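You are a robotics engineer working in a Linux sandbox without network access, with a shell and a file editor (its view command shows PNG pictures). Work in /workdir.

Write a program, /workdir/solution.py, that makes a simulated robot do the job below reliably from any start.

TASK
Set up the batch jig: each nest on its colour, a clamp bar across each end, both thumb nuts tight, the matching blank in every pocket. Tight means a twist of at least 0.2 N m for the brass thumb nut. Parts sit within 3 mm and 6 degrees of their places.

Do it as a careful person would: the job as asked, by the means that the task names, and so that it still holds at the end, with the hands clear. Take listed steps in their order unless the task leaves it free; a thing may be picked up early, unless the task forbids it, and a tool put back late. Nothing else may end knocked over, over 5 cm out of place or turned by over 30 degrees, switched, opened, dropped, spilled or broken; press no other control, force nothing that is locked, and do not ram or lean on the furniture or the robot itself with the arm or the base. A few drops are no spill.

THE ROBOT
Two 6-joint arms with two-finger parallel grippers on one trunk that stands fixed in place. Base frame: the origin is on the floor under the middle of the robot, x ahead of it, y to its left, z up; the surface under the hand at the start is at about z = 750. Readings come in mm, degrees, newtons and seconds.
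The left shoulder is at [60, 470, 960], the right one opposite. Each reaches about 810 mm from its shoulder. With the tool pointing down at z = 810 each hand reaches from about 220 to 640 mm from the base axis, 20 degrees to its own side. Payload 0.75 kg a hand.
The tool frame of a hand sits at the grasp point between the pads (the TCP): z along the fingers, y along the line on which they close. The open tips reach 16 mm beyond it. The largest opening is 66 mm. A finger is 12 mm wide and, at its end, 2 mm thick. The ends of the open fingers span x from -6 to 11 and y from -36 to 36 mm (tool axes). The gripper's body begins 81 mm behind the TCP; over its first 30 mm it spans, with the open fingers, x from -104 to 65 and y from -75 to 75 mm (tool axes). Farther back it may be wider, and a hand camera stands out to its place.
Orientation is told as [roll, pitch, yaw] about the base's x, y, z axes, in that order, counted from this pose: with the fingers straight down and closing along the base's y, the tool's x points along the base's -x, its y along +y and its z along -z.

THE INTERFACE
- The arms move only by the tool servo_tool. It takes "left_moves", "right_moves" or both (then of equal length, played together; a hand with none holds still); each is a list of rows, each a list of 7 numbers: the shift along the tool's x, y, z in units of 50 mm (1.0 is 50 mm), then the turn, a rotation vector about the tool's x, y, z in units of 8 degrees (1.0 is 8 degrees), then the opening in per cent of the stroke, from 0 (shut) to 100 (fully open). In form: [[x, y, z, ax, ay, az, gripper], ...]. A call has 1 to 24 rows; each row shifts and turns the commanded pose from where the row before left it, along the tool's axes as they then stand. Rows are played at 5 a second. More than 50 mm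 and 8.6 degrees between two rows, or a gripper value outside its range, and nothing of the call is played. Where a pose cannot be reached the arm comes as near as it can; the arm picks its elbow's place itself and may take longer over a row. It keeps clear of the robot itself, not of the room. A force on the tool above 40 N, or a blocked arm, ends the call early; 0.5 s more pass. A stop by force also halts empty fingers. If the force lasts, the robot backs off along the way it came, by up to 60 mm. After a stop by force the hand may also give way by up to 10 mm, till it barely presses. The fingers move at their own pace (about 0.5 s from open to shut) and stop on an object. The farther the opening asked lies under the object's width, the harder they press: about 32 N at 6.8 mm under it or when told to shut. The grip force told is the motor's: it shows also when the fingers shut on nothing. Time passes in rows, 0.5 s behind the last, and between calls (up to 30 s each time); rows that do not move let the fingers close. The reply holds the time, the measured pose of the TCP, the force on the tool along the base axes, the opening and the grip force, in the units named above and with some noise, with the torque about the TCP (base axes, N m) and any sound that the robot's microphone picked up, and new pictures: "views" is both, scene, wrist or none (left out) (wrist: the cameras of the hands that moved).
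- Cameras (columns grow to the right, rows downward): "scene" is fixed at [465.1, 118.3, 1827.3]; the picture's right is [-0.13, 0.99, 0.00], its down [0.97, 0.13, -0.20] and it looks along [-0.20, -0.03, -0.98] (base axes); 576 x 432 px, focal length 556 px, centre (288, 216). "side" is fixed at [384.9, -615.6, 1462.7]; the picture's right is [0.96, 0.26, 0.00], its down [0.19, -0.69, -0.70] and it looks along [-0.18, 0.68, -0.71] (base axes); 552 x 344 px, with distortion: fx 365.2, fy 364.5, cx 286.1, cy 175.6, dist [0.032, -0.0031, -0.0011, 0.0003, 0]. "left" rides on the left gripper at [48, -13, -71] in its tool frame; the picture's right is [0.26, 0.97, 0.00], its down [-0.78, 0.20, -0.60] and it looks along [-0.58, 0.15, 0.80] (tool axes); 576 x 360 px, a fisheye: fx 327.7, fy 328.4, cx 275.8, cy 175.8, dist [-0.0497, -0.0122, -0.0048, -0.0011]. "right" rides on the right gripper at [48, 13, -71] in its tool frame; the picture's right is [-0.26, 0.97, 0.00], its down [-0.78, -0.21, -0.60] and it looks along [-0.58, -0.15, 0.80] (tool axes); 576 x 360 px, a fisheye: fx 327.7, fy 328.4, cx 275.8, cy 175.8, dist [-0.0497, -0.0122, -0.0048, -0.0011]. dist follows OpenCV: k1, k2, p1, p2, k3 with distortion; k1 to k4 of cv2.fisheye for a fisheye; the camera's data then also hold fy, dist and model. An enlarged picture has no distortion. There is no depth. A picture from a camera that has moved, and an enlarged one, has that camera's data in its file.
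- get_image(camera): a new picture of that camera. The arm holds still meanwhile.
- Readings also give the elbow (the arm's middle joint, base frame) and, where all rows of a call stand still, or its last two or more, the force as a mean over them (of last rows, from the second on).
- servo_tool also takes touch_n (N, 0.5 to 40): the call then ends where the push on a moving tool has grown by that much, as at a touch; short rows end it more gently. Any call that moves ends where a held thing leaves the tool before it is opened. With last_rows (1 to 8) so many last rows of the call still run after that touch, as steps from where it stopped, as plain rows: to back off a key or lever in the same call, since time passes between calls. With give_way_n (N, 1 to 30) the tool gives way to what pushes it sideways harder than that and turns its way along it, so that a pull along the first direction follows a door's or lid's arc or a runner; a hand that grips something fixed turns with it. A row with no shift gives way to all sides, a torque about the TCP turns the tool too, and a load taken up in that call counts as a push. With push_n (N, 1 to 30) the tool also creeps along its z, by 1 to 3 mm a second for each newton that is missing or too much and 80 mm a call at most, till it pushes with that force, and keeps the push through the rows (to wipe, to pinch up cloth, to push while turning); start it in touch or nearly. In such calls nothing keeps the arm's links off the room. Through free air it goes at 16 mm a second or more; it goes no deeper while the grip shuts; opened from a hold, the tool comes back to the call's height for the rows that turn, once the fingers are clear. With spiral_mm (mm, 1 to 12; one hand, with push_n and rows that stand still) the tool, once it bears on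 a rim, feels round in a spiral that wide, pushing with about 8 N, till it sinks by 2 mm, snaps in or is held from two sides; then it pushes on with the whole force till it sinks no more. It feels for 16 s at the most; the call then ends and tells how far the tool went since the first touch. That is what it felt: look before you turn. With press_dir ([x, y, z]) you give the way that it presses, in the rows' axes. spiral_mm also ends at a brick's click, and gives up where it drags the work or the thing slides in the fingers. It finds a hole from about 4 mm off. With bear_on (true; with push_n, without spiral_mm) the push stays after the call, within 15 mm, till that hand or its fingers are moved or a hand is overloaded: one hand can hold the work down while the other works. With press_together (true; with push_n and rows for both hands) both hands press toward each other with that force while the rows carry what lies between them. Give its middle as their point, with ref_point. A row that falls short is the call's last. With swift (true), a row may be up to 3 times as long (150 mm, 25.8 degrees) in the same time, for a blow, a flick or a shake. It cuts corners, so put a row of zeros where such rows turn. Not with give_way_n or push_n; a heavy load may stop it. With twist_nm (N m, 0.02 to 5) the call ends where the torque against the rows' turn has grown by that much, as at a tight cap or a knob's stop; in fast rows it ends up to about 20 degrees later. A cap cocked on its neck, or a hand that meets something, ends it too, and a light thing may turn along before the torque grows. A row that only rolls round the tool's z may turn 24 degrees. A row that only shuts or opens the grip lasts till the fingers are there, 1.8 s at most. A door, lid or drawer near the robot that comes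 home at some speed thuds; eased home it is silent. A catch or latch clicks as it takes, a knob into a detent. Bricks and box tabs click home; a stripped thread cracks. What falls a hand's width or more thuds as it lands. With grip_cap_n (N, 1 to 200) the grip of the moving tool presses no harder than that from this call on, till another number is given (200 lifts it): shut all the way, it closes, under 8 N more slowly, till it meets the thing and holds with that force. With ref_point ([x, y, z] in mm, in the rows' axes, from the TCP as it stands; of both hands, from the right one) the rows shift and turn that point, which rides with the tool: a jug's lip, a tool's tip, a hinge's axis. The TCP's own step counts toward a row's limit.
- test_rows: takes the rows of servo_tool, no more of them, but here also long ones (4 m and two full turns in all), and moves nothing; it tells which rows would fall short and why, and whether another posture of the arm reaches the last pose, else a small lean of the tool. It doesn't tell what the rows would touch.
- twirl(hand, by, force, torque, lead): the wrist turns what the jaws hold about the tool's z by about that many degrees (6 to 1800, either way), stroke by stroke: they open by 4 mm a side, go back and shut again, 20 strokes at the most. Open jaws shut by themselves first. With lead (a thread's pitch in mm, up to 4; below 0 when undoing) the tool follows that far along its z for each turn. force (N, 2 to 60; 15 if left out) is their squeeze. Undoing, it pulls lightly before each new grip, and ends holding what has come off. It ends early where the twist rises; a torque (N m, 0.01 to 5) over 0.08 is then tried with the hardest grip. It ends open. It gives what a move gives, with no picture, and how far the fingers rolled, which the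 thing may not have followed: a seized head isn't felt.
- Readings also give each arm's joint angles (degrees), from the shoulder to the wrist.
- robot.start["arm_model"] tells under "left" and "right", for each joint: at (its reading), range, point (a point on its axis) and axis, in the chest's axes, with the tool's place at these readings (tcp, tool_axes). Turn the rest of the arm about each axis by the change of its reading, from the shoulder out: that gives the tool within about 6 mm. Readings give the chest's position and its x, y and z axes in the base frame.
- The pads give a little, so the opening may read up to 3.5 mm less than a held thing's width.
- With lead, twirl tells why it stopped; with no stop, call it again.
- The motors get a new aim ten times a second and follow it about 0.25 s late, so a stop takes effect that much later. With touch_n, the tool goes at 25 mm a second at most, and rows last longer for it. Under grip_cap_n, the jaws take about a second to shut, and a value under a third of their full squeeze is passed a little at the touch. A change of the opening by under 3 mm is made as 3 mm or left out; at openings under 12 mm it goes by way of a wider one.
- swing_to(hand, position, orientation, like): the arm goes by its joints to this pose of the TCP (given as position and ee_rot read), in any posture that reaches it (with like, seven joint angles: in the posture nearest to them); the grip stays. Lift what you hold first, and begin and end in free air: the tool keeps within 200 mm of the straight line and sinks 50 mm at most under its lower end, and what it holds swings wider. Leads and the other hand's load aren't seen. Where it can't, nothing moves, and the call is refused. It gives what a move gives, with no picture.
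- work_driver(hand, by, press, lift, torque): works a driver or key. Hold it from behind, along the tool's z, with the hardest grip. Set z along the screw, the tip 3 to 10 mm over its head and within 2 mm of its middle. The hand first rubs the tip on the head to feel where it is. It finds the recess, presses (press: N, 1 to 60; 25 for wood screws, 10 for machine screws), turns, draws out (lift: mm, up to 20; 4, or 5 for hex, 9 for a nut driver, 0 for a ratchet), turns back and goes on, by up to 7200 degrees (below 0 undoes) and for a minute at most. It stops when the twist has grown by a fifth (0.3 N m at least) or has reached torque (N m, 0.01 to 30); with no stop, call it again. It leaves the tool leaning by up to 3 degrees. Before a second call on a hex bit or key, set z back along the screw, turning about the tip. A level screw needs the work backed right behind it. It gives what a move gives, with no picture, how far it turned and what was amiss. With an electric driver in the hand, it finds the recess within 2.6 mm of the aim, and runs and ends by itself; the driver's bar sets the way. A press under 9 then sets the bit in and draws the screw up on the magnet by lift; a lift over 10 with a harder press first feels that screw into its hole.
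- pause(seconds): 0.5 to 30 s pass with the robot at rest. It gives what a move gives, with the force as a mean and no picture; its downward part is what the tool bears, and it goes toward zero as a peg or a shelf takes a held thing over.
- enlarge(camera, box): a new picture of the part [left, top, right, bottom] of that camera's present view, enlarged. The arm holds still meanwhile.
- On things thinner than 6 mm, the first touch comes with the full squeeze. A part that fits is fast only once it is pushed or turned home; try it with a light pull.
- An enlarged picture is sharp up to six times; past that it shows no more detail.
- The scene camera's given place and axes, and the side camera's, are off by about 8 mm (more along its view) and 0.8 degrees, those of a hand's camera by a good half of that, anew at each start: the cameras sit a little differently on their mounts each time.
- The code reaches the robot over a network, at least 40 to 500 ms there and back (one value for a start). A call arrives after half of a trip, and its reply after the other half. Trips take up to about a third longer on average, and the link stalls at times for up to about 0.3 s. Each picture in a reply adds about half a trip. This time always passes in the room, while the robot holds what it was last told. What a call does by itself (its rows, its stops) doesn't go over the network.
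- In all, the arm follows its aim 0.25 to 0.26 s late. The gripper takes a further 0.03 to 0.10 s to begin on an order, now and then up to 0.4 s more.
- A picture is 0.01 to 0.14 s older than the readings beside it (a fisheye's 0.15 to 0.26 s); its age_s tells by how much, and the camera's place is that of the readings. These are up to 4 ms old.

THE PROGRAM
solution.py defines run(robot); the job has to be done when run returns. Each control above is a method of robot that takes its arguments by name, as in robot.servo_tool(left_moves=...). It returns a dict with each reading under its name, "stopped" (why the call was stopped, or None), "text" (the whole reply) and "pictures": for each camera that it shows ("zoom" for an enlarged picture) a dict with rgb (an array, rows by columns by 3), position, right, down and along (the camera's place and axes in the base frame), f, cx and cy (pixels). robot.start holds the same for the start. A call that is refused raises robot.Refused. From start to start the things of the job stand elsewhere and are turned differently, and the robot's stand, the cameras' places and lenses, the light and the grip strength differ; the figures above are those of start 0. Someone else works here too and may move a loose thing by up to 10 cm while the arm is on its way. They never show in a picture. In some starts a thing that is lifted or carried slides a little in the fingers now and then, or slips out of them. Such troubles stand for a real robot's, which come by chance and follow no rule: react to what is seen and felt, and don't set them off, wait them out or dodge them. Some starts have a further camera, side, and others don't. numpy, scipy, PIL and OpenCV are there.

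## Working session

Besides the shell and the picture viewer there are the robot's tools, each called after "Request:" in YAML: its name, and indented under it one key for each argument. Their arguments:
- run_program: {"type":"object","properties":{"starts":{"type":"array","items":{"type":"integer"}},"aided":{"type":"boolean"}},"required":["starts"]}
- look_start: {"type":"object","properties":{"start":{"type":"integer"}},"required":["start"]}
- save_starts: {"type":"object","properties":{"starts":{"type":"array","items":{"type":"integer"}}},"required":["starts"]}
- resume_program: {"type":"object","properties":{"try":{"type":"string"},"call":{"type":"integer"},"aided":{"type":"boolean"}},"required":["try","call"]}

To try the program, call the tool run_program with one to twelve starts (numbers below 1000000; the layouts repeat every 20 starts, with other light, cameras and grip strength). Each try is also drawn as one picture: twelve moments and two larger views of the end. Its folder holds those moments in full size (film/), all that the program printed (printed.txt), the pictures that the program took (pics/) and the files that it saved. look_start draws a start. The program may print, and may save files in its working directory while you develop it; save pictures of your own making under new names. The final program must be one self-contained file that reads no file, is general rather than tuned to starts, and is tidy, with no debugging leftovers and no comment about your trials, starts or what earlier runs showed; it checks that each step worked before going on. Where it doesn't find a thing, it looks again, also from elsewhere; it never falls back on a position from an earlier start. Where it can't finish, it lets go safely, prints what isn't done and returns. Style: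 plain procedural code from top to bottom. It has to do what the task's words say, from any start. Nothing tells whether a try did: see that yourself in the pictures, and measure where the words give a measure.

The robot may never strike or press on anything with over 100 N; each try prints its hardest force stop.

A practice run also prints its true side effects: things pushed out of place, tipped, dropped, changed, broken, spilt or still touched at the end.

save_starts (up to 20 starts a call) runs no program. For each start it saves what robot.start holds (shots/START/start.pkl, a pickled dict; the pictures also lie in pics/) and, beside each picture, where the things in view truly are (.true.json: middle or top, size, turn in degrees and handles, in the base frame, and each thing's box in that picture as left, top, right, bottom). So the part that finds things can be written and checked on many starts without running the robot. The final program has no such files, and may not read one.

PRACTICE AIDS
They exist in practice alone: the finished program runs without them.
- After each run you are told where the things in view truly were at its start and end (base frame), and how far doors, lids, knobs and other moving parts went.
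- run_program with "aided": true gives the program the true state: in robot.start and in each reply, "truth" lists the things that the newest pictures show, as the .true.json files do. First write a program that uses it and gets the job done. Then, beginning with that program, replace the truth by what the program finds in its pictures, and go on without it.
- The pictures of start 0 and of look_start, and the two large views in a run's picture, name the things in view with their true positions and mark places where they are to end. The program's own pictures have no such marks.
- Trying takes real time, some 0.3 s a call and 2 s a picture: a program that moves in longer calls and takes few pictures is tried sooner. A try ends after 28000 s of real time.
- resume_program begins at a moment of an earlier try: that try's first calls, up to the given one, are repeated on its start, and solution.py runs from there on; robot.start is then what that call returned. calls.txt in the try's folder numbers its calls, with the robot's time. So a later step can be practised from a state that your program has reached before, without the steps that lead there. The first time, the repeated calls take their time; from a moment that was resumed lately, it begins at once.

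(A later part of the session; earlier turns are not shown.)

```bash
cd /workdir; cat src/f_survey.py src/g_plan.py
```

```text
# ---------------------------------------------------------------- finding the things

SURE = 0.62     # the score from which a sighting needs no second look


def make_seats():
    """Every place on the jig, in the order of the job; entry: how high its way in begins."""
    seats = [(0 if y else 1, colour + ' nest', shift(0, y, PLATE), STUD - PLATE - 3 * bool(y))
             for colour, y in ROWS.items()]
    for x in (-PIN, PIN):
        seats += [(2, 'bar', shift(x, 0, PLATE + 10) @ turn('z', 90), STUD - PLATE - 10),
                  (3, 'nut', shift(x, 0, PLATE + 20), STUD - PLATE - 20)]
    seats += [(4, name, shift(x, ROWS[colour], PLATE), 10) for name, colour in BLANKS.items() for x in POCKETS]
    return [Record(stage=stage, name=name, pose=pose, entry=entry, part=None, done=False)
            for stage, name, pose, entry in sorted(seats, key=lambda seat: seat[0])]


def scene_view(robot):
    """The fixed camera's picture, with the table pieced together from enlargements."""
    whole = robot.get_image(camera='scene')['pictures']['scene']
    size = np.array(whole['rgb'].shape[1::-1])
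    table = layer(np.array(list(itertools.product(range(170, 700, 10), range(-650, 651, 10)))), TABLE)
    pixels = project(make_view(whole), table)
    low, high, tile = np.maximum(pixels.min(0), 0), np.minimum(pixels.max(0), size), size / 3
    rgb = cv2.resize(whole['rgb'], None, fx=3, fy=3, interpolation=cv2.INTER_CUBIC)
    for corner in itertools.product(*(np.linspace(a, b - t, int(np.ceil((b - a) / t)))
                                      for a, b, t in zip(low, high, tile))):
        if ((pixels > corner) & (pixels < corner + tile)).all(1).sum() > 20:
            box = np.r_[corner, corner + tile].tolist()
            zoom = robot.enlarge(camera='scene', box=box)['pictures']['zoom']
            k = 3 * whole['f'] / zoom['f']
            offset = [3 * whole[c] - 0.5 - k * (zoom[c] - 0.5) for c in ('cx', 'cy')]
            cv2.warpAffine(zoom['rgb'], np.c_[k * np.eye(2), offset], rgb.shape[1::-1], rgb,
                           borderMode=cv2.BORDER_TRANSPARENT)
    return make_view(dict(whole, rgb=rgb, fy=3 * whole['f'], **{c: 3 * whole[c] for c in ('f', 'cx', 'cy')}))


def move_jig(world, pose):
    for thing in [p for p in world.parts if p.seat]:
        thing.pose = pose @ inv(world.jig.pose) @ thing.pose
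    world.jig.pose = pose


def survey_jig(world, view):
    if not any(part.seat for part in world.parts):
        best = sightings(view, 'jig', (200, -400), (700, 400), 4)[0]
        if best.score < 0.4:
            raise Trouble('the jig is not in sight')
        world.jig = Record(name='jig', pose=level(best.pose, TABLE))
        return
    old = world.jig.pose
    starts = sweep(view, 'jig', TABLE, old[:2, 3] - 120, old[:2, 3] + 120,
                   heading(old) + np.arange(-45, 46, 2.5), 2, 8)
    best = max((fit(view, [(s @ inv(old) @ p, b) for p, b in assembly(world)], s, (5, 5, 0.5, 0.2, 0.2, 3))
                for s in [level(old, TABLE)] + starts), key=lambda f: f.share)
    move_jig(world, level(best.pose, TABLE))


def table_sightings(world, view, wanted, low, high, count=40):
    """Sightings of parts that stand on the table; the long ones are found first."""
    long = [name for name in wanted if KINDS[name].symmetry == 180]
    found = [f for name in sorted(set(long)) for f in sightings(view, name, low, high, 5, [world.jig])]
    taken = [world.jig] + choose(found, long, 0.5)
    return found + [f for name in sorted(set(wanted) - set(long))
                    for f in sightings(view, name, low, high, count, taken)]


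def seat_sighting(view, seat, pose, screens):
    """A part in or over its seat, which is at this pose; lie is its pose in the seat's frame."""
    best = max((judge(view, seat.name, pose @ shift(z=z), (1, 1, 1.5, 1, 1, 1.5), screens)
                for z in np.linspace(0, seat.entry, 3)), key=lambda f: f.score)
    best.lie = inv(pose) @ best.pose
    high, askew = {'nut': (12, 5.5), 'seal': (9, 9)}.get(seat.name, (6.5 if seat.name in BLANKS else 3, 5.5))
    if -5 < best.lie[2, 3] < high and norm(best.lie[:2, 3]) < 2.7 and tilt(best.lie) < askew:
        best.seat = seat
    return best


def explained(world, view, name, pose):
    """Whether the line of sight through this pose meets a known part of the same colour."""
    eye, point = view.pose[:3, 3], middle(name, pose)
    foot = eye + (point - eye) * (TABLE - eye[2]) / (point[2] - eye[2])
    return hidden(view, foot[None], [body for part in world.parts for body in bodies(part.name, part.pose)
                                     if KINDS[part.name].paint[0][0] == KINDS[name].paint[0][0]])[0]


def stray_sightings(world, view, name, low, high):
    """Sightings of a part that may have fallen: any way up, on the table, on the jig or in a seat."""
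    screens, taken, levels = assembly(world), [world.jig] + world.parts, TABLE + np.array([0, 14, 26, 38])
    exact, wide = height_map(world, 0), height_map(world, 20)
    found = [f for z in levels for f in sightings(view, name, low, high, 3, taken, z, [5] * 6, screens)]
    spots = np.array(list(itertools.product(*(np.arange(a + 22, b + 22, 45) for a, b in zip(low, high)), levels)))
    fallen = [f for spot in spots if headroom(wide, spot[None]) < 8
              for rest in KINDS[name].rests[1:] for f in slant_sweep(view, name, rest, spot, 23)
              if headroom(exact, middle(name, f.pose)[None]) > 0 and not explained(world, view, name, f.pose)]
    found += [judge(view, name, f.pose, [5] * 6, screens) for f in sorted(fallen, key=lambda f: -f.score)[:16]]
    found = [f for f in found for corners in [apply(f.pose, KINDS[name].solids[0].corners)]
             if headroom(exact, corners) > -11 and headroom(wide, corners) < 15
             and (corners[:, 0].mean() < far_edge(world) or corners[:, 2].min() < TABLE + 8)
             and not explained(world, view, name, f.pose)]
    for seat in world.seats:
        pose = world.jig.pose @ seat.pose
        if seat.name == name and not seat.part and (low < pose[:2, 3]).all() and (pose[:2, 3] < high).all():
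            found.append(seat_sighting(view, seat, pose, screens))
            found[-1].score += 0.03
    return found


def look_closer(world, spot, missing):
    """What a hand's camera sees round a spot on the table. It sees better than the fixed one."""
    for arm in sorted(world.arms, key=lambda arm: norm(shoulder(arm.side) - spot)):
        for q in viewing_postures(world, arm, spot, 1):
            park_arms(world, but=arm)
            if not arm.held:
                set_gap(arm, 70)
            travel(world, arm, q, 45)
            view = past_hand(arm, hand_view(arm))
            low, high = spot[:2] - 90, np.minimum(spot[:2] + 90, [far_edge(world) + 25, np.inf])
            found = table_sightings(world, view, missing, low, high, 10)
            for name in sorted(set(missing) & world.handled):
                found += stray_sightings(world, view, name, low, high)
            for f in found:
                shown = in_sight(view, project(view, outline_points(bodies(f.name, f.pose)))).mean()
                f.score += 0.1 if shown > 0.75 or KINDS[f.name].symmetry == 180 else -0.2
            return found
    return []


def take_seat(world, part, seat):
    part.pose = world.jig.pose @ seat.pose @ shift(z=seat.entry if seat.name == 'nut' else 0)
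    part.seat, seat.part, seat.done = seat, part, seat.name not in ('nut', 'seal')


def list_parts(world, known, chosen):
    """Make the chosen sightings the loose parts, and stretch the job's bounds round them."""
    world.parts = list(known)
    for f in chosen:
        astray = tilt(f.pose) > 7 or f.pose[2, 3] > TABLE + 7
        world.parts.append(Record(name=f.name, pose=f.pose if astray else level(f.pose, TABLE),
                                  seat=None, astray=astray))
    if not world.handled:
        sure = [world.jig] + [f for f in chosen if f.score > SURE]
        corners = outline_points([body for thing in sure for body in bodies(thing.name, thing.pose)])
        world.bounds = corners[:, :2].min(0) + 3, corners[:, :2].max(0) - 3


def spots_to_search(world, traces, doubtful):
    """Where a part was last, where one may have been seen, and then all of the job's ground."""
    (_, right), (_, left) = world.bounds
    grid = [np.array([far_edge(world) - back, y, TABLE])
            for y in np.arange(right - 30, left + 90, 120) for back in (50, 175)]
    start = (traces + [world.jig.pose[:3, 3]])[0]
    return [s for s in traces + doubtful + sorted(grid, key=lambda s: norm(s - start))
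            if right - 160 < s[1] < left + 160]


def survey(world):
    """Find the jig and the loose parts anew; look for the doubtful ones from close by."""
    park_arms(world)
    view = scene_view(world.robot)
    survey_jig(world, view)
    wanted, held = [seat.name for seat in world.seats if not seat.part], [a.held for a in world.arms if a.held]
    for part in held:
        wanted.remove(part.name)
        part.pose = shift(z=TABLE)
    known = [part for part in world.parts if part.seat] + held
    before = [part for part in world.parts if not any(part is other for other in known)]
    found = table_sightings(world, view, wanted, np.array([170, -650]), np.array([far_edge(world) + 25, 650]))
    for f in found:
        if any(apart(f.pose, pose) < 25 for pose in world.misled):
            f.score = min(f.score, SURE)
    list_parts(world, known, choose(found, wanted, 0.3))
    for arm in world.arms:
        if not arm.calibrated:
            calibrate(world, arm)
    looked = []
    while len(sure := choose(found, wanted, SURE)) < len(wanted):
        missing = [name for name in wanted if wanted.count(name) > [f.name for f in sure].count(name)]
        traces = [np.r_[p.pose[:2, 3], TABLE] for p in before if p.name in missing
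                  and not any(f.name == p.name and apart(f.pose, p.pose) < 15 for f in sure)]
        doubtful = [f.pose[:3, 3] for f in choose(found, wanted, 0.3) if f.score <= SURE and tilt(f.pose) < 7]
        spot = next((s for s in spots_to_search(world, traces, doubtful)
                     if all(norm((s - t)[:2]) > 45 for t in looked)), None)
        if spot is None:
            break
        looked.append(spot)
        list_parts(world, known, sure)
        found = [f for f in found if f.score > SURE or norm((f.pose[:3, 3] - spot)[:2]) > 45]
        found += look_closer(world, spot, missing)
    chosen = choose(found, wanted, 0.52)
    list_parts(world, known, chosen)
    for f, part in zip(chosen, world.parts[len(known):]):
        if f.seat:
            take_seat(world, part, f.seat)


# ---------------------------------------------------------------- choosing arm and grip

HOVER = 42.0
LEANS = (0, 8, -8, 16, -16, 23, -23, 29, -29, 35, 40)
STEEP = (45, -45, 90, -90, 135, -135, 180)      # for parts that have fallen over
SPARE = 14.0    # how much wider than a part the fingers open


def grip_pose(name, lean, offset):
    """The tool's pose in the frame of a part that it grips, leaning about the closing line.
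    A nut is taken on the tool's axis, the rest in the middle of the pads. A hexagon that
    lies on a flat can only be taken across its corners."""
    if lean in STEEP:
        return (turn('z', 30 * (name == 'hexagon')) @ shift(z=KINDS[name].height - KINDS[name].pinch * 0.7)
                @ turn('y', -lean) @ DOWN @ shift(-PAD, 0, -9))
    height = KINDS[name].pinch + 5 * abs(np.sin(np.radians(lean))) + 2 * np.cos(np.radians(lean))
    return (shift(offset if lean >= 0 else -offset, 0, height) @ turn('y', -lean) @ DOWN
            @ shift(0 if name == 'nut' else -PAD, 0, -14))


def alike(name, pose):
    """The poses in which a part looks and fits the same."""
    ends = [pose]
    if tilt(pose) > 45 and name != 'nut':
        ends.append(pose @ shift(z=KINDS[name].height) @ turn('x', 180))
    return [end @ turn('z', a) for end in ends for a in range(0, 360, KINDS[name].symmetry or 15)]


def nearest_alike(name, pose, like):
    """The same pose of a part, turned by its symmetry to come nearest to the other."""
    angle, step = heading(inv(like) @ pose), KINDS[name].symmetry
    return pose @ turn('z', -(step * np.round(angle / step) if step else angle))


def strain(q):
    """How awkward a posture is: a stretched arm, a straight or a twisted wrist."""
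    return ((max(0, 42 - q[2]) / 20) ** 2 + (max(0, q[1] - 60) / 4) ** 2 + (max(0, 40 - abs(q[4])) / 18) ** 2
            + (q[3] / 110) ** 2 + 0.5 * (q[4] < 0) + (q[5] / 450) ** 2 + (max(0, abs(q[5]) - 150) / 15) ** 2)


def stances(world, name, pose, gap, without, leans=LEANS, lift=0.0, cants=(0,), spare=0):
    """For each arm and grip, the best way to have the hand on a part that lies at this pose,
    or within spare of it. A hand that is canted sideways tips the part into line as it shuts."""
    maps = [height_map(world, margin, without) for margin in (2 + spare, 6, 12)]
    points, table = hand_points(gap), {}
    for arm, lean, offset in itertools.product(world.arms, leans, KINDS[name].offsets):
        grip, options = grip_pose(name, lean, offset), []
        if norm(shoulder(arm.side)[:2] - pose[:2, 3]) > 645 + 3.5 * abs(lean) - offset:
            continue
        for way, cant in itertools.product(alike(name, pose), cants):
            take = shift(z=abs(cant) / 5) @ turn('x', cant) @ grip
            tool = shift(z=lift) @ way @ take
            if tool[2, 2] < -0.6 and abs(tool[2, 1]) < 0.45:
                options += [(strain(q) + 30 * tool[2, 1] ** 2 + world.doubt * world.dice.random(), way, take, tool, q)
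                            for q in postures(arm, tool)
                            if q[1] < 66 - spare / 2 and q[2] > 22 + spare and abs(q[4]) > 14 + spare]
        for cost, way, take, tool, q in sorted(options, key=lambda option: option[0]):
            key, hand = (arm.name, lean, offset), apply(tool, points)
            if key in table and table[key].cost < cost:
                break
            high = [h for h in postures(arm, shift(z=HOVER + 18 + 5 * spare) @ tool) if abs(h - q).max() < 45]
            if high and headroom(maps[0], hand) > 0 and (room := off_stand(arm, q, points)) > spare:
                cost += 1.5 * (room < 5) + sum(p for p, m in zip((1.0, 0.3), maps[1:]) if headroom(m, hand) < 0)
                if key not in table or cost < table[key].cost:
                    table[key] = Record(arm=arm, key=key, cost=cost, pose=way, grip=grip, take=take, joints=q)
    return table


def release_height(world, seat):
    """A nest next to a seated one is let go above it, and slides down its pins."""
    beside = [s for s in world.seats if s.part and 'nest' in s.name and apart(s.pose, seat.pose) < 50]
    return 10.5 if 'nest' in seat.name and beside else seat.entry - 0.5 if seat.name == 'nut' else 0.0


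def seat_stances(world, seat):
    return stances(world, seat.name, world.jig.pose @ seat.pose, KINDS[seat.name].width + 5, [],
                   lift=release_height(world, seat))


def part_stances(world, part, pose=None):
    steep = STEEP if part.astray and tilt(part.pose) > 45 else ()
    cramped = pose is None and not part.seat and part.pose[0, 3] < STAND_EDGE + 90
    return stances(world, part.name, part.pose if pose is None else pose, KINDS[part.name].width + SPARE,
                   [part], steep or LEANS, cants=(0, 10, -10) if cramped else (0,), spare=0 if pose is None else 3)


def best_move(start, end, care):
    """The cheapest grip that serves at both ends; care weighs the end."""
    moves = [Record(cost=start[key].cost + care * (end[key].cost + min(abs(key[1]) / 32, 1.3) ** 2
                                                   + (key[2] / 36) ** 2), start=start[key], end=end[key])
             for key in start if key in end]
    return min(moves, key=lambda move: move.cost, default=Record(cost=np.inf))


def stretch(name, pose):
    """How far the wrist that is worse off has to reach for a part; a hand leans along a long one."""
    leans = (-120, 120) if KINDS[name].symmetry == 180 else (0,)
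    return max(min(norm((shoulder(side) - apply(pose, np.array([lean, 0, 0])))[:2]) for lean in leans)
               for side in (1, -1))


def free_spots(world, part, count, rest=np.eye(4), beyond=0):
    """Bare places among the job's things, those that both arms reach best first."""
    heights, (low, high) = height_map(world, 12, [part]), world.bounds
    points, spots = outline_points(bodies(part.name, shift(z=0.5) @ rest)), []
    symmetry = 360 if 45 < tilt(rest) < 135 else KINDS[part.name].symmetry
    angles = range(0, symmetry or 1, 45 if symmetry in (90, 360) else 15 if symmetry == 180 else 30)
    places = [(shift(x, y, TABLE) @ turn('z', angle), angle) for angle in angles
              for x in np.arange(low[0], high[0], 12) for y in np.arange(low[1], high[1], 12)]
    for pose, angle in sorted(places, key=lambda place: stretch(part.name, place[0])):
        body = apply(pose, points)
        if ((body[:, :2] > low).all() and (body[:, :2] < high).all() and headroom(heights, body) > 0
                and stretch(part.name, pose) > beyond
                and all(a != angle or apart(other, pose) > 35 for other, a in spots)):
            spots.append((pose, angle))
            if len(spots) == count:
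                break
    return [pose @ rest for pose, _ in spots]


def route(world, part, start, ends, rest=np.eye(4)):
    """The first move of a part on its way to one of the ends, which are (seat, stances):
    straight there, or to a spot on the table from which another grip takes it on."""
    best = min((Record(move=best_move(start, end, 2), part=part, seat=seat) for seat, end in ends),
               key=lambda step: step.move.cost)
    best.cost = best.move.cost
    if best.cost > 3 + 3 * part.astray:
        for spot in free_spots(world, part, 48 if part.astray or KINDS[part.name].height < 20 else 20, rest):
            between = part_stances(world, part, spot)
            first = best_move(start, between, 0.5)
            cost = 2.5 + first.cost + min(best_move(between, end, 2).cost for _, end in ends)
            if cost < best.cost and norm(to_six(inv(part.pose) @ nearest_alike(part.name, spot, part.pose))) > 12:
                best = Record(cost=cost, move=first, part=part, seat=None)
    return best


def route_to_table(world, part, beyond=0):
    ends = [(None, part_stances(world, part, spot)) for spot in free_spots(world, part, 24, beyond=beyond)]
    return route(world, part, part_stances(world, part), ends or [(None, {})],
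                 KINDS[part.name].rests[:1 + part.astray][-1])


def possible_steps(world, seats):
    """Moves in the order in which they are preferred: to stand a fallen part up again, to fill
    the hardest seat, and to make room where parts pass from one arm to the other."""
    loose = [part for part in world.parts if not part.seat]
    yield from (route_to_table(world, part) for part in loose if part.astray)
    ends = sorted(((seat, seat_stances(world, seat)) for seat in seats),
                  key=lambda end: -best_move(end[1], end[1], 2).cost)
    for seat, end in ends:
        options = [(part, part_stances(world, part)) for part in loose
                   if part.name == seat.name and not part.astray and end]
        for part, start in sorted(options, key=lambda option: best_move(option[1], end, 2).cost):
            yield route(world, part, start, [(seat, end)])
    if any(part.name == seat.name for part in loose for seat in seats):
        yield from (route_to_table(world, part, 700) for part in sorted(loose, key=lambda p: stretch(p.name, p.pose))
                    if stretch(part.name, part.pose) < 660)


def plan(world, seats):
    for step in possible_steps(world, seats):
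        if step.cost < np.inf:
            return step
    raise Trouble('no %s can be found and brought to its place' % seats[0].name)
```

```bash
cd /workdir; cat src/h_handle.py src/i_seat.py src/j_job.py
```

```text
# ---------------------------------------------------------------- taking and putting down

def locate(world, arm, part):
    """Find a loose part under the hand; tells whether it still lies where it was thought to."""
    view, old = past_hand(arm, hand_view(arm)), part.pose
    if part.astray:
        found = [judge(view, part.name, shift(x, y) @ old, [3] * 6, assembly(world), 6)
                 for x, y in itertools.product((-4, 0, 4), repeat=2)]
    else:
        others = [p for p in world.parts if p is not part and not p.seat]
        play = (3, 3, 1, 0.5, 0.5, 3) if KINDS[part.name].symmetry == 180 else (3, 3, 0.7, 0.15, 0.15, 3)
        found = [judge(view, part.name, f.pose, play)
                 for f in sightings(view, part.name, old[:2, 3] - 20, old[:2, 3] + 20, 3, others)]
    best = max(found, key=lambda f: f.score, default=None)
    if not best or best.score < (0.42 if part.astray else 0.5):
        raise Trouble('the %s is not where it was' % part.name)
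    part.pose = nearest_alike(part.name, best.pose, old)
    return apart(part.pose, old) < 8 and abs(heading(inv(old) @ part.pose)) < 8


def grips(arm, name):
    return -3 < arm.gap - KINDS[name].width < 4.5


def pick(world, part, stance):
    """Lift a part; gives False, with the hand empty, if it has been moved."""
    arm, opening = stance.arm, KINDS[part.name].width + SPARE
    park_arms(world, but=arm)
    set_gap(arm, opening)
    part.pose = stance.pose
    world.misled.append(part.pose)
    travel(world, arm, raised(arm, stance.joints, HOVER))
    if not locate(world, arm, part):
        return False
    tool = part.pose @ stance.take
    depth = outline_points(bodies(part.name, part.pose))[:, 2].max() - apply(tool, hand_points(0))[:, 2].min()
    approach(arm, shift(z=min(depth + 4, 30)) @ tool, 1.3)
    if lower(arm, tool) > 3:
        raise Trouble('something is in the way of the fingers at the %s' % part.name)
    world.handled.add(part.name)
    set_gap(arm, 0)
    if not grips(arm, part.name):
        set_gap(arm, opening)
        raise Trouble('the fingers missed the %s' % part.name)
    miss = (inv(tool) @ tool_pose(arm))[:3, 3] * [1, 0, 1]
    world.misled.pop()
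    arm.held, arm.origin = part, stance
    arm.hold = arm.taken = shift(*-miss) @ inv(stance.grip)
    rise(arm, HOVER)
    return True


def measure_hold(world, arm, view):
    """How the part sits in the fingers, unless something on the jig hides it. It has slid or swung
    between the pads only if that explains the picture clearly better than the way it was taken."""
    name, tool = arm.held.name, view.pose @ inv(arm.mount)
    if not grips(arm, name):
        raise Trouble('the %s has slipped' % name)
    if hidden(view, outline_points(bodies(name, tool @ arm.hold)), assembly(world)).mean() > 0.2:
        return

    def attempt(hold, play):
        return fit(view, bodies(name, tool @ hold), tool @ hold, play, fingers(tool, arm.gap))

    best = attempt(arm.taken, (1, 0.4, 1.5, 0.5, 0.5, 0.5))
    if best.share < 0.8:
        slides = [attempt(shift(PAD + x, 0, 14 + z) @ turn('y', a) @ shift(-PAD, 0, -14) @ arm.taken,
                          (2, 0.5, 2, 0.7, 3, 0.7))
                  for x, z, a in itertools.product((-3, 3), (-3, 1, 5), (-7, 0, 7))]
        gains = [min(1, f.count / (best.count + 1)) * (f.share - 0.3) - (best.share - 0.3) for f in slides]
        if max(gains) > 0.15:
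            best = slides[np.argmax(gains)]
            arm.taken = inv(tool) @ best.pose
    if best.share < 0.4:
        raise Trouble('the %s does not show in the fingers' % name)
    arm.hold = inv(tool) @ best.pose


def let_go(arm, spare):
    """Open, and leave the part where it is."""
    part = arm.held
    part.pose, arm.held = tool_pose(arm) @ arm.hold, None
    set_gap(arm, arm.gap + 1 + spare)
    rise(arm, HOVER)


def put_down(world, stance):
    """Set the held part on a bare place; the table straightens one that has swung in the fingers."""
    arm, part, tool = stance.arm, stance.arm.held, stance.pose @ stance.grip
    travel(world, arm, raised(arm, stance.joints, HOVER))
    approach(arm, shift(z=12) @ tool, 3)
    for z in (3, -2, -5):
        if lower(arm, shift(z=z) @ tool) > 1.5:
            break
    if tool_pose(arm)[2, 3] > tool[2, 3] + 11:
        raise Trouble('something lies where the %s was to go' % part.name)
    let_go(arm, SPARE - 4)
    part.astray = tilt(stance.pose) > 45
    part.pose = stance.pose if part.astray else level(part.pose, TABLE)


def set_aside(world, arm):
    """Get rid of the held part, so that it can be taken anew; failing a better spot, where it was."""
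    name, key = arm.held.name, arm.origin.key
    options = (stances(world, name, spot, KINDS[name].width + SPARE, [arm.held], key[1:2]).get(key)
               for rest in KINDS[name].rests for spot in free_spots(world, arm.held, 40, rest))
    park_arms(world, but=arm)
    put_down(world, next(filter(None, options), arm.origin))


# ---------------------------------------------------------------- seating

def sight_jig(world, view):
    seen = find_jig(world, view, 0)
    if seen.share < 0.6:
        seen = max(seen, find_jig(world, view, 20), key=lambda f: f.share)
    if seen.share < 0.45:
        raise Trouble('the jig is not where it was')
    move_jig(world, seen.pose)


def seat_pose(world, view, seat):
    """Where the seat is by this picture. A pocket goes with its nest, which has some play."""
    sight_jig(world, view)
    pose = world.jig.pose @ seat.pose
    if seat.name not in BLANKS:
        return pose
    nest = next(s for s in world.seats if 'nest' in s.name and abs(s.pose[1, 3] - seat.pose[1, 3]) < 1)
    drawn = world.jig.pose @ nest.pose
    seen = fit(view, bodies(nest.name, drawn), drawn, (0.6, 0.6, 0.3, 0.1, 0.1, 0.4), assembly(world, nest.part), 2)
    return seen.pose @ inv(drawn) @ pose


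def aim(world, arm, seat, like):
    """The tool's pose that has the held part in its seat, by a new picture."""
    view = hand_view(arm)
    measure_hold(world, arm, view)
    return nearest_alike(seat.name, seat_pose(world, past_hand(arm, view), seat), like) @ inv(arm.hold)


def sideways(arm, tool):
    """How far the held part's corners are from lying straight over their places."""
    corners = KINDS[arm.held.name].solids[0].corners
    foot = corners[corners[:, 2] <= corners[:, 2].min()]
    return norm((apply(tool_pose(arm) @ arm.hold, foot) - apply(tool @ arm.hold, foot))[:, :2], axis=1).max()


def line_up(world, arm, seat, like, nudge):
    """Bring the held part to just over its way in; gives the tool's pose in the seat."""
    tolerance, over = 0.7 if seat.name in BLANKS else 1.0, 8 if seat.name == 'nut' else 4.5
    tool = aim(world, arm, seat, like) @ nudge
    for attempt in range(4):
        if tool_pose(arm)[2, 3] < tool[2, 3] + seat.entry + 2:
            rise(arm, 12)
        approach(arm, shift(z=seat.entry + over) @ tool, 1.5 * tolerance)
        tool = aim(world, arm, seat, like) @ nudge
        if sideways(arm, tool) < tolerance * (1 + 0.3 * attempt):
            break
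    return tool


def look_in_seat(world, arm, seat, part):
    view = past_hand(arm, hand_view(arm))
    seen = seat_sighting(view, seat, seat_pose(world, view, seat), assembly(world, part))
    if seen.score < 0.4 or not seen.seat:
        raise Trouble('the %s does not sit in its place' % part.name)
    return seen


def feel_for_pocket(arm, tool):
    """Rub a blank that has caught on the rim round till it sinks; gives the tool's new goal."""
    play_rows(arm, [[0.0] * 7] * 3, push_n=4, spiral_mm=3, press_dir=(-tool_pose(arm)[2, :3]).tolist())
    return shift(*(tool_pose(arm) - tool)[:2, 3]) @ tool


def slide_home(arm, seat, tool, rest):
    """Lower the part step by step; tells whether it got down without catching."""
    steps = np.arange(seat.entry - 4, rest, -4 if seat.name in BLANKS else -8)
    return all(lower(arm, shift(z=z) @ tool) < 2.7 for z in steps) and lower(arm, shift(z=rest - 1.5) @ tool) < 5.2


def twist_home(arm):
    """A seal sits tight in its pocket: press it down while it is turned to and fro."""
    up = tool_pose(arm)[2, :3]
    rows = [[0, 0, 0, *(way * up / 2).tolist(), 0] for way in (1, 1, -1, -1, -1, -1, 1, 1) * 2]
    play_rows(arm, rows, push_n=14, press_dir=(-up).tolist(), ref_point=middle('seal', arm.hold).tolist())


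def push_in(arm, seat, tool):
    """Bring a blank down its pocket; gives how high over the bottom it stays."""
    if not slide_home(arm, seat, tool, 0) and lower(arm, shift(z=2) @ tool) > 4.5:
        tool = feel_for_pocket(arm, tool)
        lower(arm, shift(z=2) @ tool)
    if seat.name == 'seal' and tool_pose(arm)[2, 3] < tool[2, 3] + 8.5:
        twist_home(arm)
    return lower(arm, shift(z=-1.5) @ shift(*(tool_pose(arm) - tool)[:2, 3]) @ tool) - 1.5


def rolled(arm, q, roll):
    """The posture with the last joint at this angle, counted in the sense that tightens."""
    return np.r_[q[:5], roll * arm.side]


def start_nut(world, arm, seat, tool):
    """Set the nut on the tip of its stud and give it a turn. Tells whether it then stands straight
    on the thread; if not, it is turned back, so that it can be lifted off."""
    lower(arm, shift(z=seat.entry + 2) @ tool)
    if lower(arm, shift(z=seat.entry - 3.5) @ tool) < 1:
        lower(arm, shift(z=seat.entry - 6.5) @ tool)
    roll = arm.aim[5] * arm.side
    swing(arm, rolled(arm, arm.aim, min(roll + 45, 170)))
    view = hand_view(arm)
    place = seat_pose(world, past_hand(arm, view), seat)
    seen = max((fit(view, bodies('nut', pose), pose, (1.5, 1.5, 1.5, 3, 3, 0.1), fingers(tool_pose(arm), arm.gap))
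                for pose in (place @ shift(z=seat.entry - 1), tool_pose(arm) @ arm.hold)), key=lambda f: f.share)
    lie = inv(place) @ seen.pose
    if norm(lie[:2, 3]) < 1.8 and tilt(lie) < 5:
        return True
    swing(arm, rolled(arm, arm.aim, max(roll - 20, -170)))
    return False


def insert(world, stance, seat):
    """Put the held part in its seat; a nut is started on the tip of its stud."""
    arm, part, rest = stance.arm, stance.arm.held, release_height(world, seat)
    travel(world, arm, raised(arm, stance.joints, HOVER + seat.entry - rest - 6))
    for x, y in ((0, 0), (0, 0), (0.6, 0.3), (-0.6, -0.3)):
        tool = line_up(world, arm, seat, stance.pose, shift(x, y))
        if part.name == 'nut':
            entered = start_nut(world, arm, seat, tool)
        elif part.name in BLANKS:
            high = push_in(arm, seat, tool)
            entered = high < (7 if part.name == 'seal' else 5)
        else:
            entered = slide_home(arm, seat, tool, rest)
        if entered:
            break
        rise(arm, seat.entry + 10 + tool[2, 3] - tool_pose(arm)[2, 3])
    else:
        raise Trouble('the %s does not go into its place' % part.name)
    let_go(arm, 6)
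    seen = look_in_seat(world, arm, seat, part)
    take_seat(world, part, seat)
    if part.name == 'seal':
        seat.done = high < 1.2 and sits_flat(seen)


def sits_flat(seen):
    return seen.lie[2, 3] < 4.5 and tilt(seen.lie) < 2.8


def hover_over(world, seat, opening, leans):
    """Bring the hand that has to lean least over a part on the jig; gives its stance."""
    options = stances(world, seat.name, seat.part.pose, opening, [seat.part], leans)
    if not options:
        raise Trouble('no hand reaches the %s on the jig' % seat.name)
    stance = min(options.values(), key=lambda option: option.cost + abs(option.key[1]) / 4)
    park_arms(world, but=stance.arm)
    set_gap(stance.arm, opening)
    travel(world, stance.arm, raised(stance.arm, stance.joints, HOVER))
    return stance


def press_seal(world, seat):
    """Take a seal that may stand high or askew in its pocket anew, and twist it home."""
    opening = KINDS['seal'].width + 9
    stance = hover_over(world, seat, opening, LEANS)
    arm = stance.arm
    seen = look_in_seat(world, arm, seat, seat.part)
    for _ in range(3):
        pocket = nearest_alike('seal', seen.pose @ inv(seen.lie), stance.pose)
        tool = shift(z=max(seen.lie[2, 3], 0) + 1) @ pocket @ stance.grip
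        approach(arm, shift(z=16) @ tool, 1.3)
        if lower(arm, tool) > 4:
            raise Trouble('something is in the way of the fingers at the seal')
        set_gap(arm, 0)
        arm.hold = inv(stance.grip)
        twist_home(arm)
        set_gap(arm, opening)
        rise(arm, HOVER)
        seen = look_in_seat(world, arm, seat, seat.part)
        if sits_flat(seen):
            break
    if seen.lie[2, 3] > 6 or tilt(seen.lie) > 5.5:
        raise Trouble('the seal does not go home')
    seat.done = True


# ---------------------------------------------------------------- tightening

PITCH = 1.25
TIGHT = 0.3    # N m as read, which includes the friction of the wrist


def free_rolls(world, stance, nut):
    """The longest stretch through which the hand can roll on the nut."""
    arm, heights = stance.arm, height_map(world, 3, [nut])
    points, runs = hand_points(KINDS['nut'].width + SPARE), [[]]
    for roll in range(-160, 161, 10):
        tool = shift(z=-7) @ tool_pose(arm, rolled(arm, stance.joints, roll))
        if abs(tool[2, 1]) < 0.2 and headroom(heights, apply(tool, points)) > 0:
            runs[-1].append(roll)
        else:
            runs.append([])
    run = max(runs, key=len)
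    if len(run) < 4:
        raise Trouble('there is no room to turn the nut')
    return run[0], run[-1]


def take_nut(arm, goal, roll):
    """Open, roll back, come onto the nut again if the hand has strayed, and shut."""
    set_gap(arm, KINDS['nut'].width + SPARE)
    swing(arm, rolled(arm, arm.joints + arm.sag, roll))
    if norm((tool_pose(arm) - tool_pose(arm, goal))[:3, 3] * [1, 1, 0.7]) > 1.8:
        approach(arm, tool_pose(arm, rolled(arm, goal, roll)))
        swing(arm, arm.joints + arm.sag)
    set_gap(arm, 0)
    if not grips(arm, 'nut'):
        raise Trouble('the fingers missed the nut on its stud')


def twist(arm):
    return -arm.moment @ tool_pose(arm)[:3, 2]


def wrench(arm):
    """Turn on in small steps, till the twist is well over TIGHT or the pads slip; gives the hardest."""
    start, twists = arm.aim, [0.0]
    while len(twists) < 12 and sum(t > TIGHT for t in twists) < 4 and max(twists) < 1.5 * TIGHT and grips(arm, 'nut'):
        swing(arm, rolled(arm, start, start[5] * arm.side + 3.5 * len(twists)))
        twists.append(twist(arm))
    return max(twists)


def tighten(world, seat):
    """Run the nut down stroke by stroke, then twist it tight. A hand that has to lean to reach
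    the nut rubs on it as it rolls, so more twist is needed to tell that the nut is down."""
    nut, stance = seat.part, hover_over(world, seat, KINDS['nut'].width + SPARE, range(-21, 22, 3))
    arm, (first, last) = stance.arm, free_rolls(world, stance, nut)
    height = np.clip(look_in_seat(world, arm, seat, nut).lie[2, 3], 0, seat.entry)
    home = nearest_alike('nut', world.jig.pose @ seat.pose, stance.pose) @ stance.grip
    count, snug = int(np.ceil((last - first) / 13.4)), 0.15 + abs(stance.key[1]) / 150
    turned, twists = 0.0, [0.0]
    while twists[-1] < TIGHT and sum(t > 0.8 * TIGHT for t in twists) < 3:
        if turned > 10 * 360 or len(twists) > 12:
            raise Trouble('the nut does not get tight')
        goal = posture(arm, shift(z=max(height - PITCH * turned / 360, 0)) @ home, stance.joints)
        if twists[-1] < 0.15:
            take_nut(arm, goal, first)
            stopped = play_rows(arm, [[0, 0, 0, 0, 0, (last - first) / count / 8, 0]] * count, twist_nm=snug)
            turned += arm.joints[5] * arm.side - first
            if not stopped and twist(arm) < snug + 0.05:
                continue
        take_nut(arm, goal, (first + last) / 2 - 15)
        twists.append(wrench(arm))
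    set_gap(arm, KINDS['nut'].width + SPARE)
    rise(arm, HOVER)
    travel(world, arm, raised(arm, stance.joints, HOVER))
    if look_in_seat(world, arm, seat, nut).lie[2, 3] > 4.7:
        raise Trouble('the nut binds before it is down on the bar')
    nut.pose, seat.done = world.jig.pose @ seat.pose, True


# ---------------------------------------------------------------- the job

def work(world):
    """Fill the seats in their order."""
    while not all(seat.done for seat in world.seats):
        waiting = [seat for seat in world.seats if not seat.done]
        waiting = [seat for seat in waiting if seat.stage == waiting[0].stage]
        begun = [seat for seat in waiting if seat.part]
        if begun:
            (tighten if begun[0].name == 'nut' else press_seal)(world, begun[0])
            continue
        step = plan(world, waiting)
        world.moves += 1
        if world.moves > 70:
            raise Trouble('the parts do not get to their places')
        if not pick(world, step.part, step.move.start):
            continue
        if step.seat:
            insert(world, step.move.end, step.seat)
        else:
            put_down(world, step.move.end)


def inspect(world):
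    """Look the filled jig over from above; a blank that does not show has to be found again."""
    spot = world.jig.pose[:3, 3]
    arm = min(world.arms, key=lambda arm: norm(shoulder(arm.side) - spot))
    doubted = [seat for seat in world.seats if seat.name in BLANKS]
    park_arms(world, but=arm)
    set_gap(arm, 70)
    for q in viewing_postures(world, arm, spot, 3):
        travel(world, arm, q, 45)
        view = past_hand(arm, hand_view(arm))
        sight_jig(world, view)
        seen = [seat_sighting(view, seat, seat.part.pose, assembly(world, seat.part)) for seat in doubted]
        doubted = [seat for seat, f in zip(doubted, seen) if f.score < 0.4 or not f.seat]
        if not doubted:
            return
    for seat in doubted:
        seat.part.seat, seat.part, seat.done = None, None, False
    raise Trouble('the %s has left its pocket' % doubted[0].name)


def clear_hands(world):
    """Lift the hands away from whatever they were at, and note what has slipped from them."""
    for arm in world.arms:
        command(arm, world.robot.pause, seconds=0.5)
        low = tool_pose(arm)[2, 3] < TABLE + 90
        if arm.held and not grips(arm, arm.held.name):
            arm.held.pose, arm.held = tool_pose(arm) @ arm.hold, None
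        elif low and not arm.held and arm.gap < 30:
            set_gap(arm, arm.gap + 8)
        if low:
            rise(arm, HOVER)


def empty_hands(world):
    for arm in world.arms:
        if arm.held:
            set_aside(world, arm)


def tidy_up(world, *steps):
    for step in steps:
        try:
            step(world)
        except Trouble as reason:
            print('While tidying up:', reason)


def finish(world):
    """Work through the job. After a setback the hands are freed and the table is looked over
    again, with more doubt and other choices each time that it comes at the same step."""
    setbacks = []
    while setbacks.count(sum(seat.done for seat in world.seats)) < 6 and len(setbacks) < 20:
        try:
            tidy_up(world, clear_hands, empty_hands, clear_hands)
            survey(world)
            empty_hands(world)
            work(world)
            inspect(world)
            break
        except Trouble as reason:
            print('Looking again:', reason)
            setbacks.append(sum(seat.done for seat in world.seats))
            world.doubt = min(0.3 * setbacks.count(setbacks[-1]), 1.5)
    tidy_up(world, clear_hands, empty_hands, park_arms)
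    undone = [seat.name for seat in world.seats if not seat.done]
    print('Not done: ' + ', '.join(undone) if undone else 'The jig is set up.')


def run(robot):
    world = Record(robot=robot, arms=[make_arm(robot, 'left', -1), make_arm(robot, 'right', 1)],
                   jig=None, parts=[], seats=make_seats(), bounds=None, handled=set(), misled=[],
                   moves=0, doubt=0, dice=np.random.default_rng(0))
    finish(world)
```

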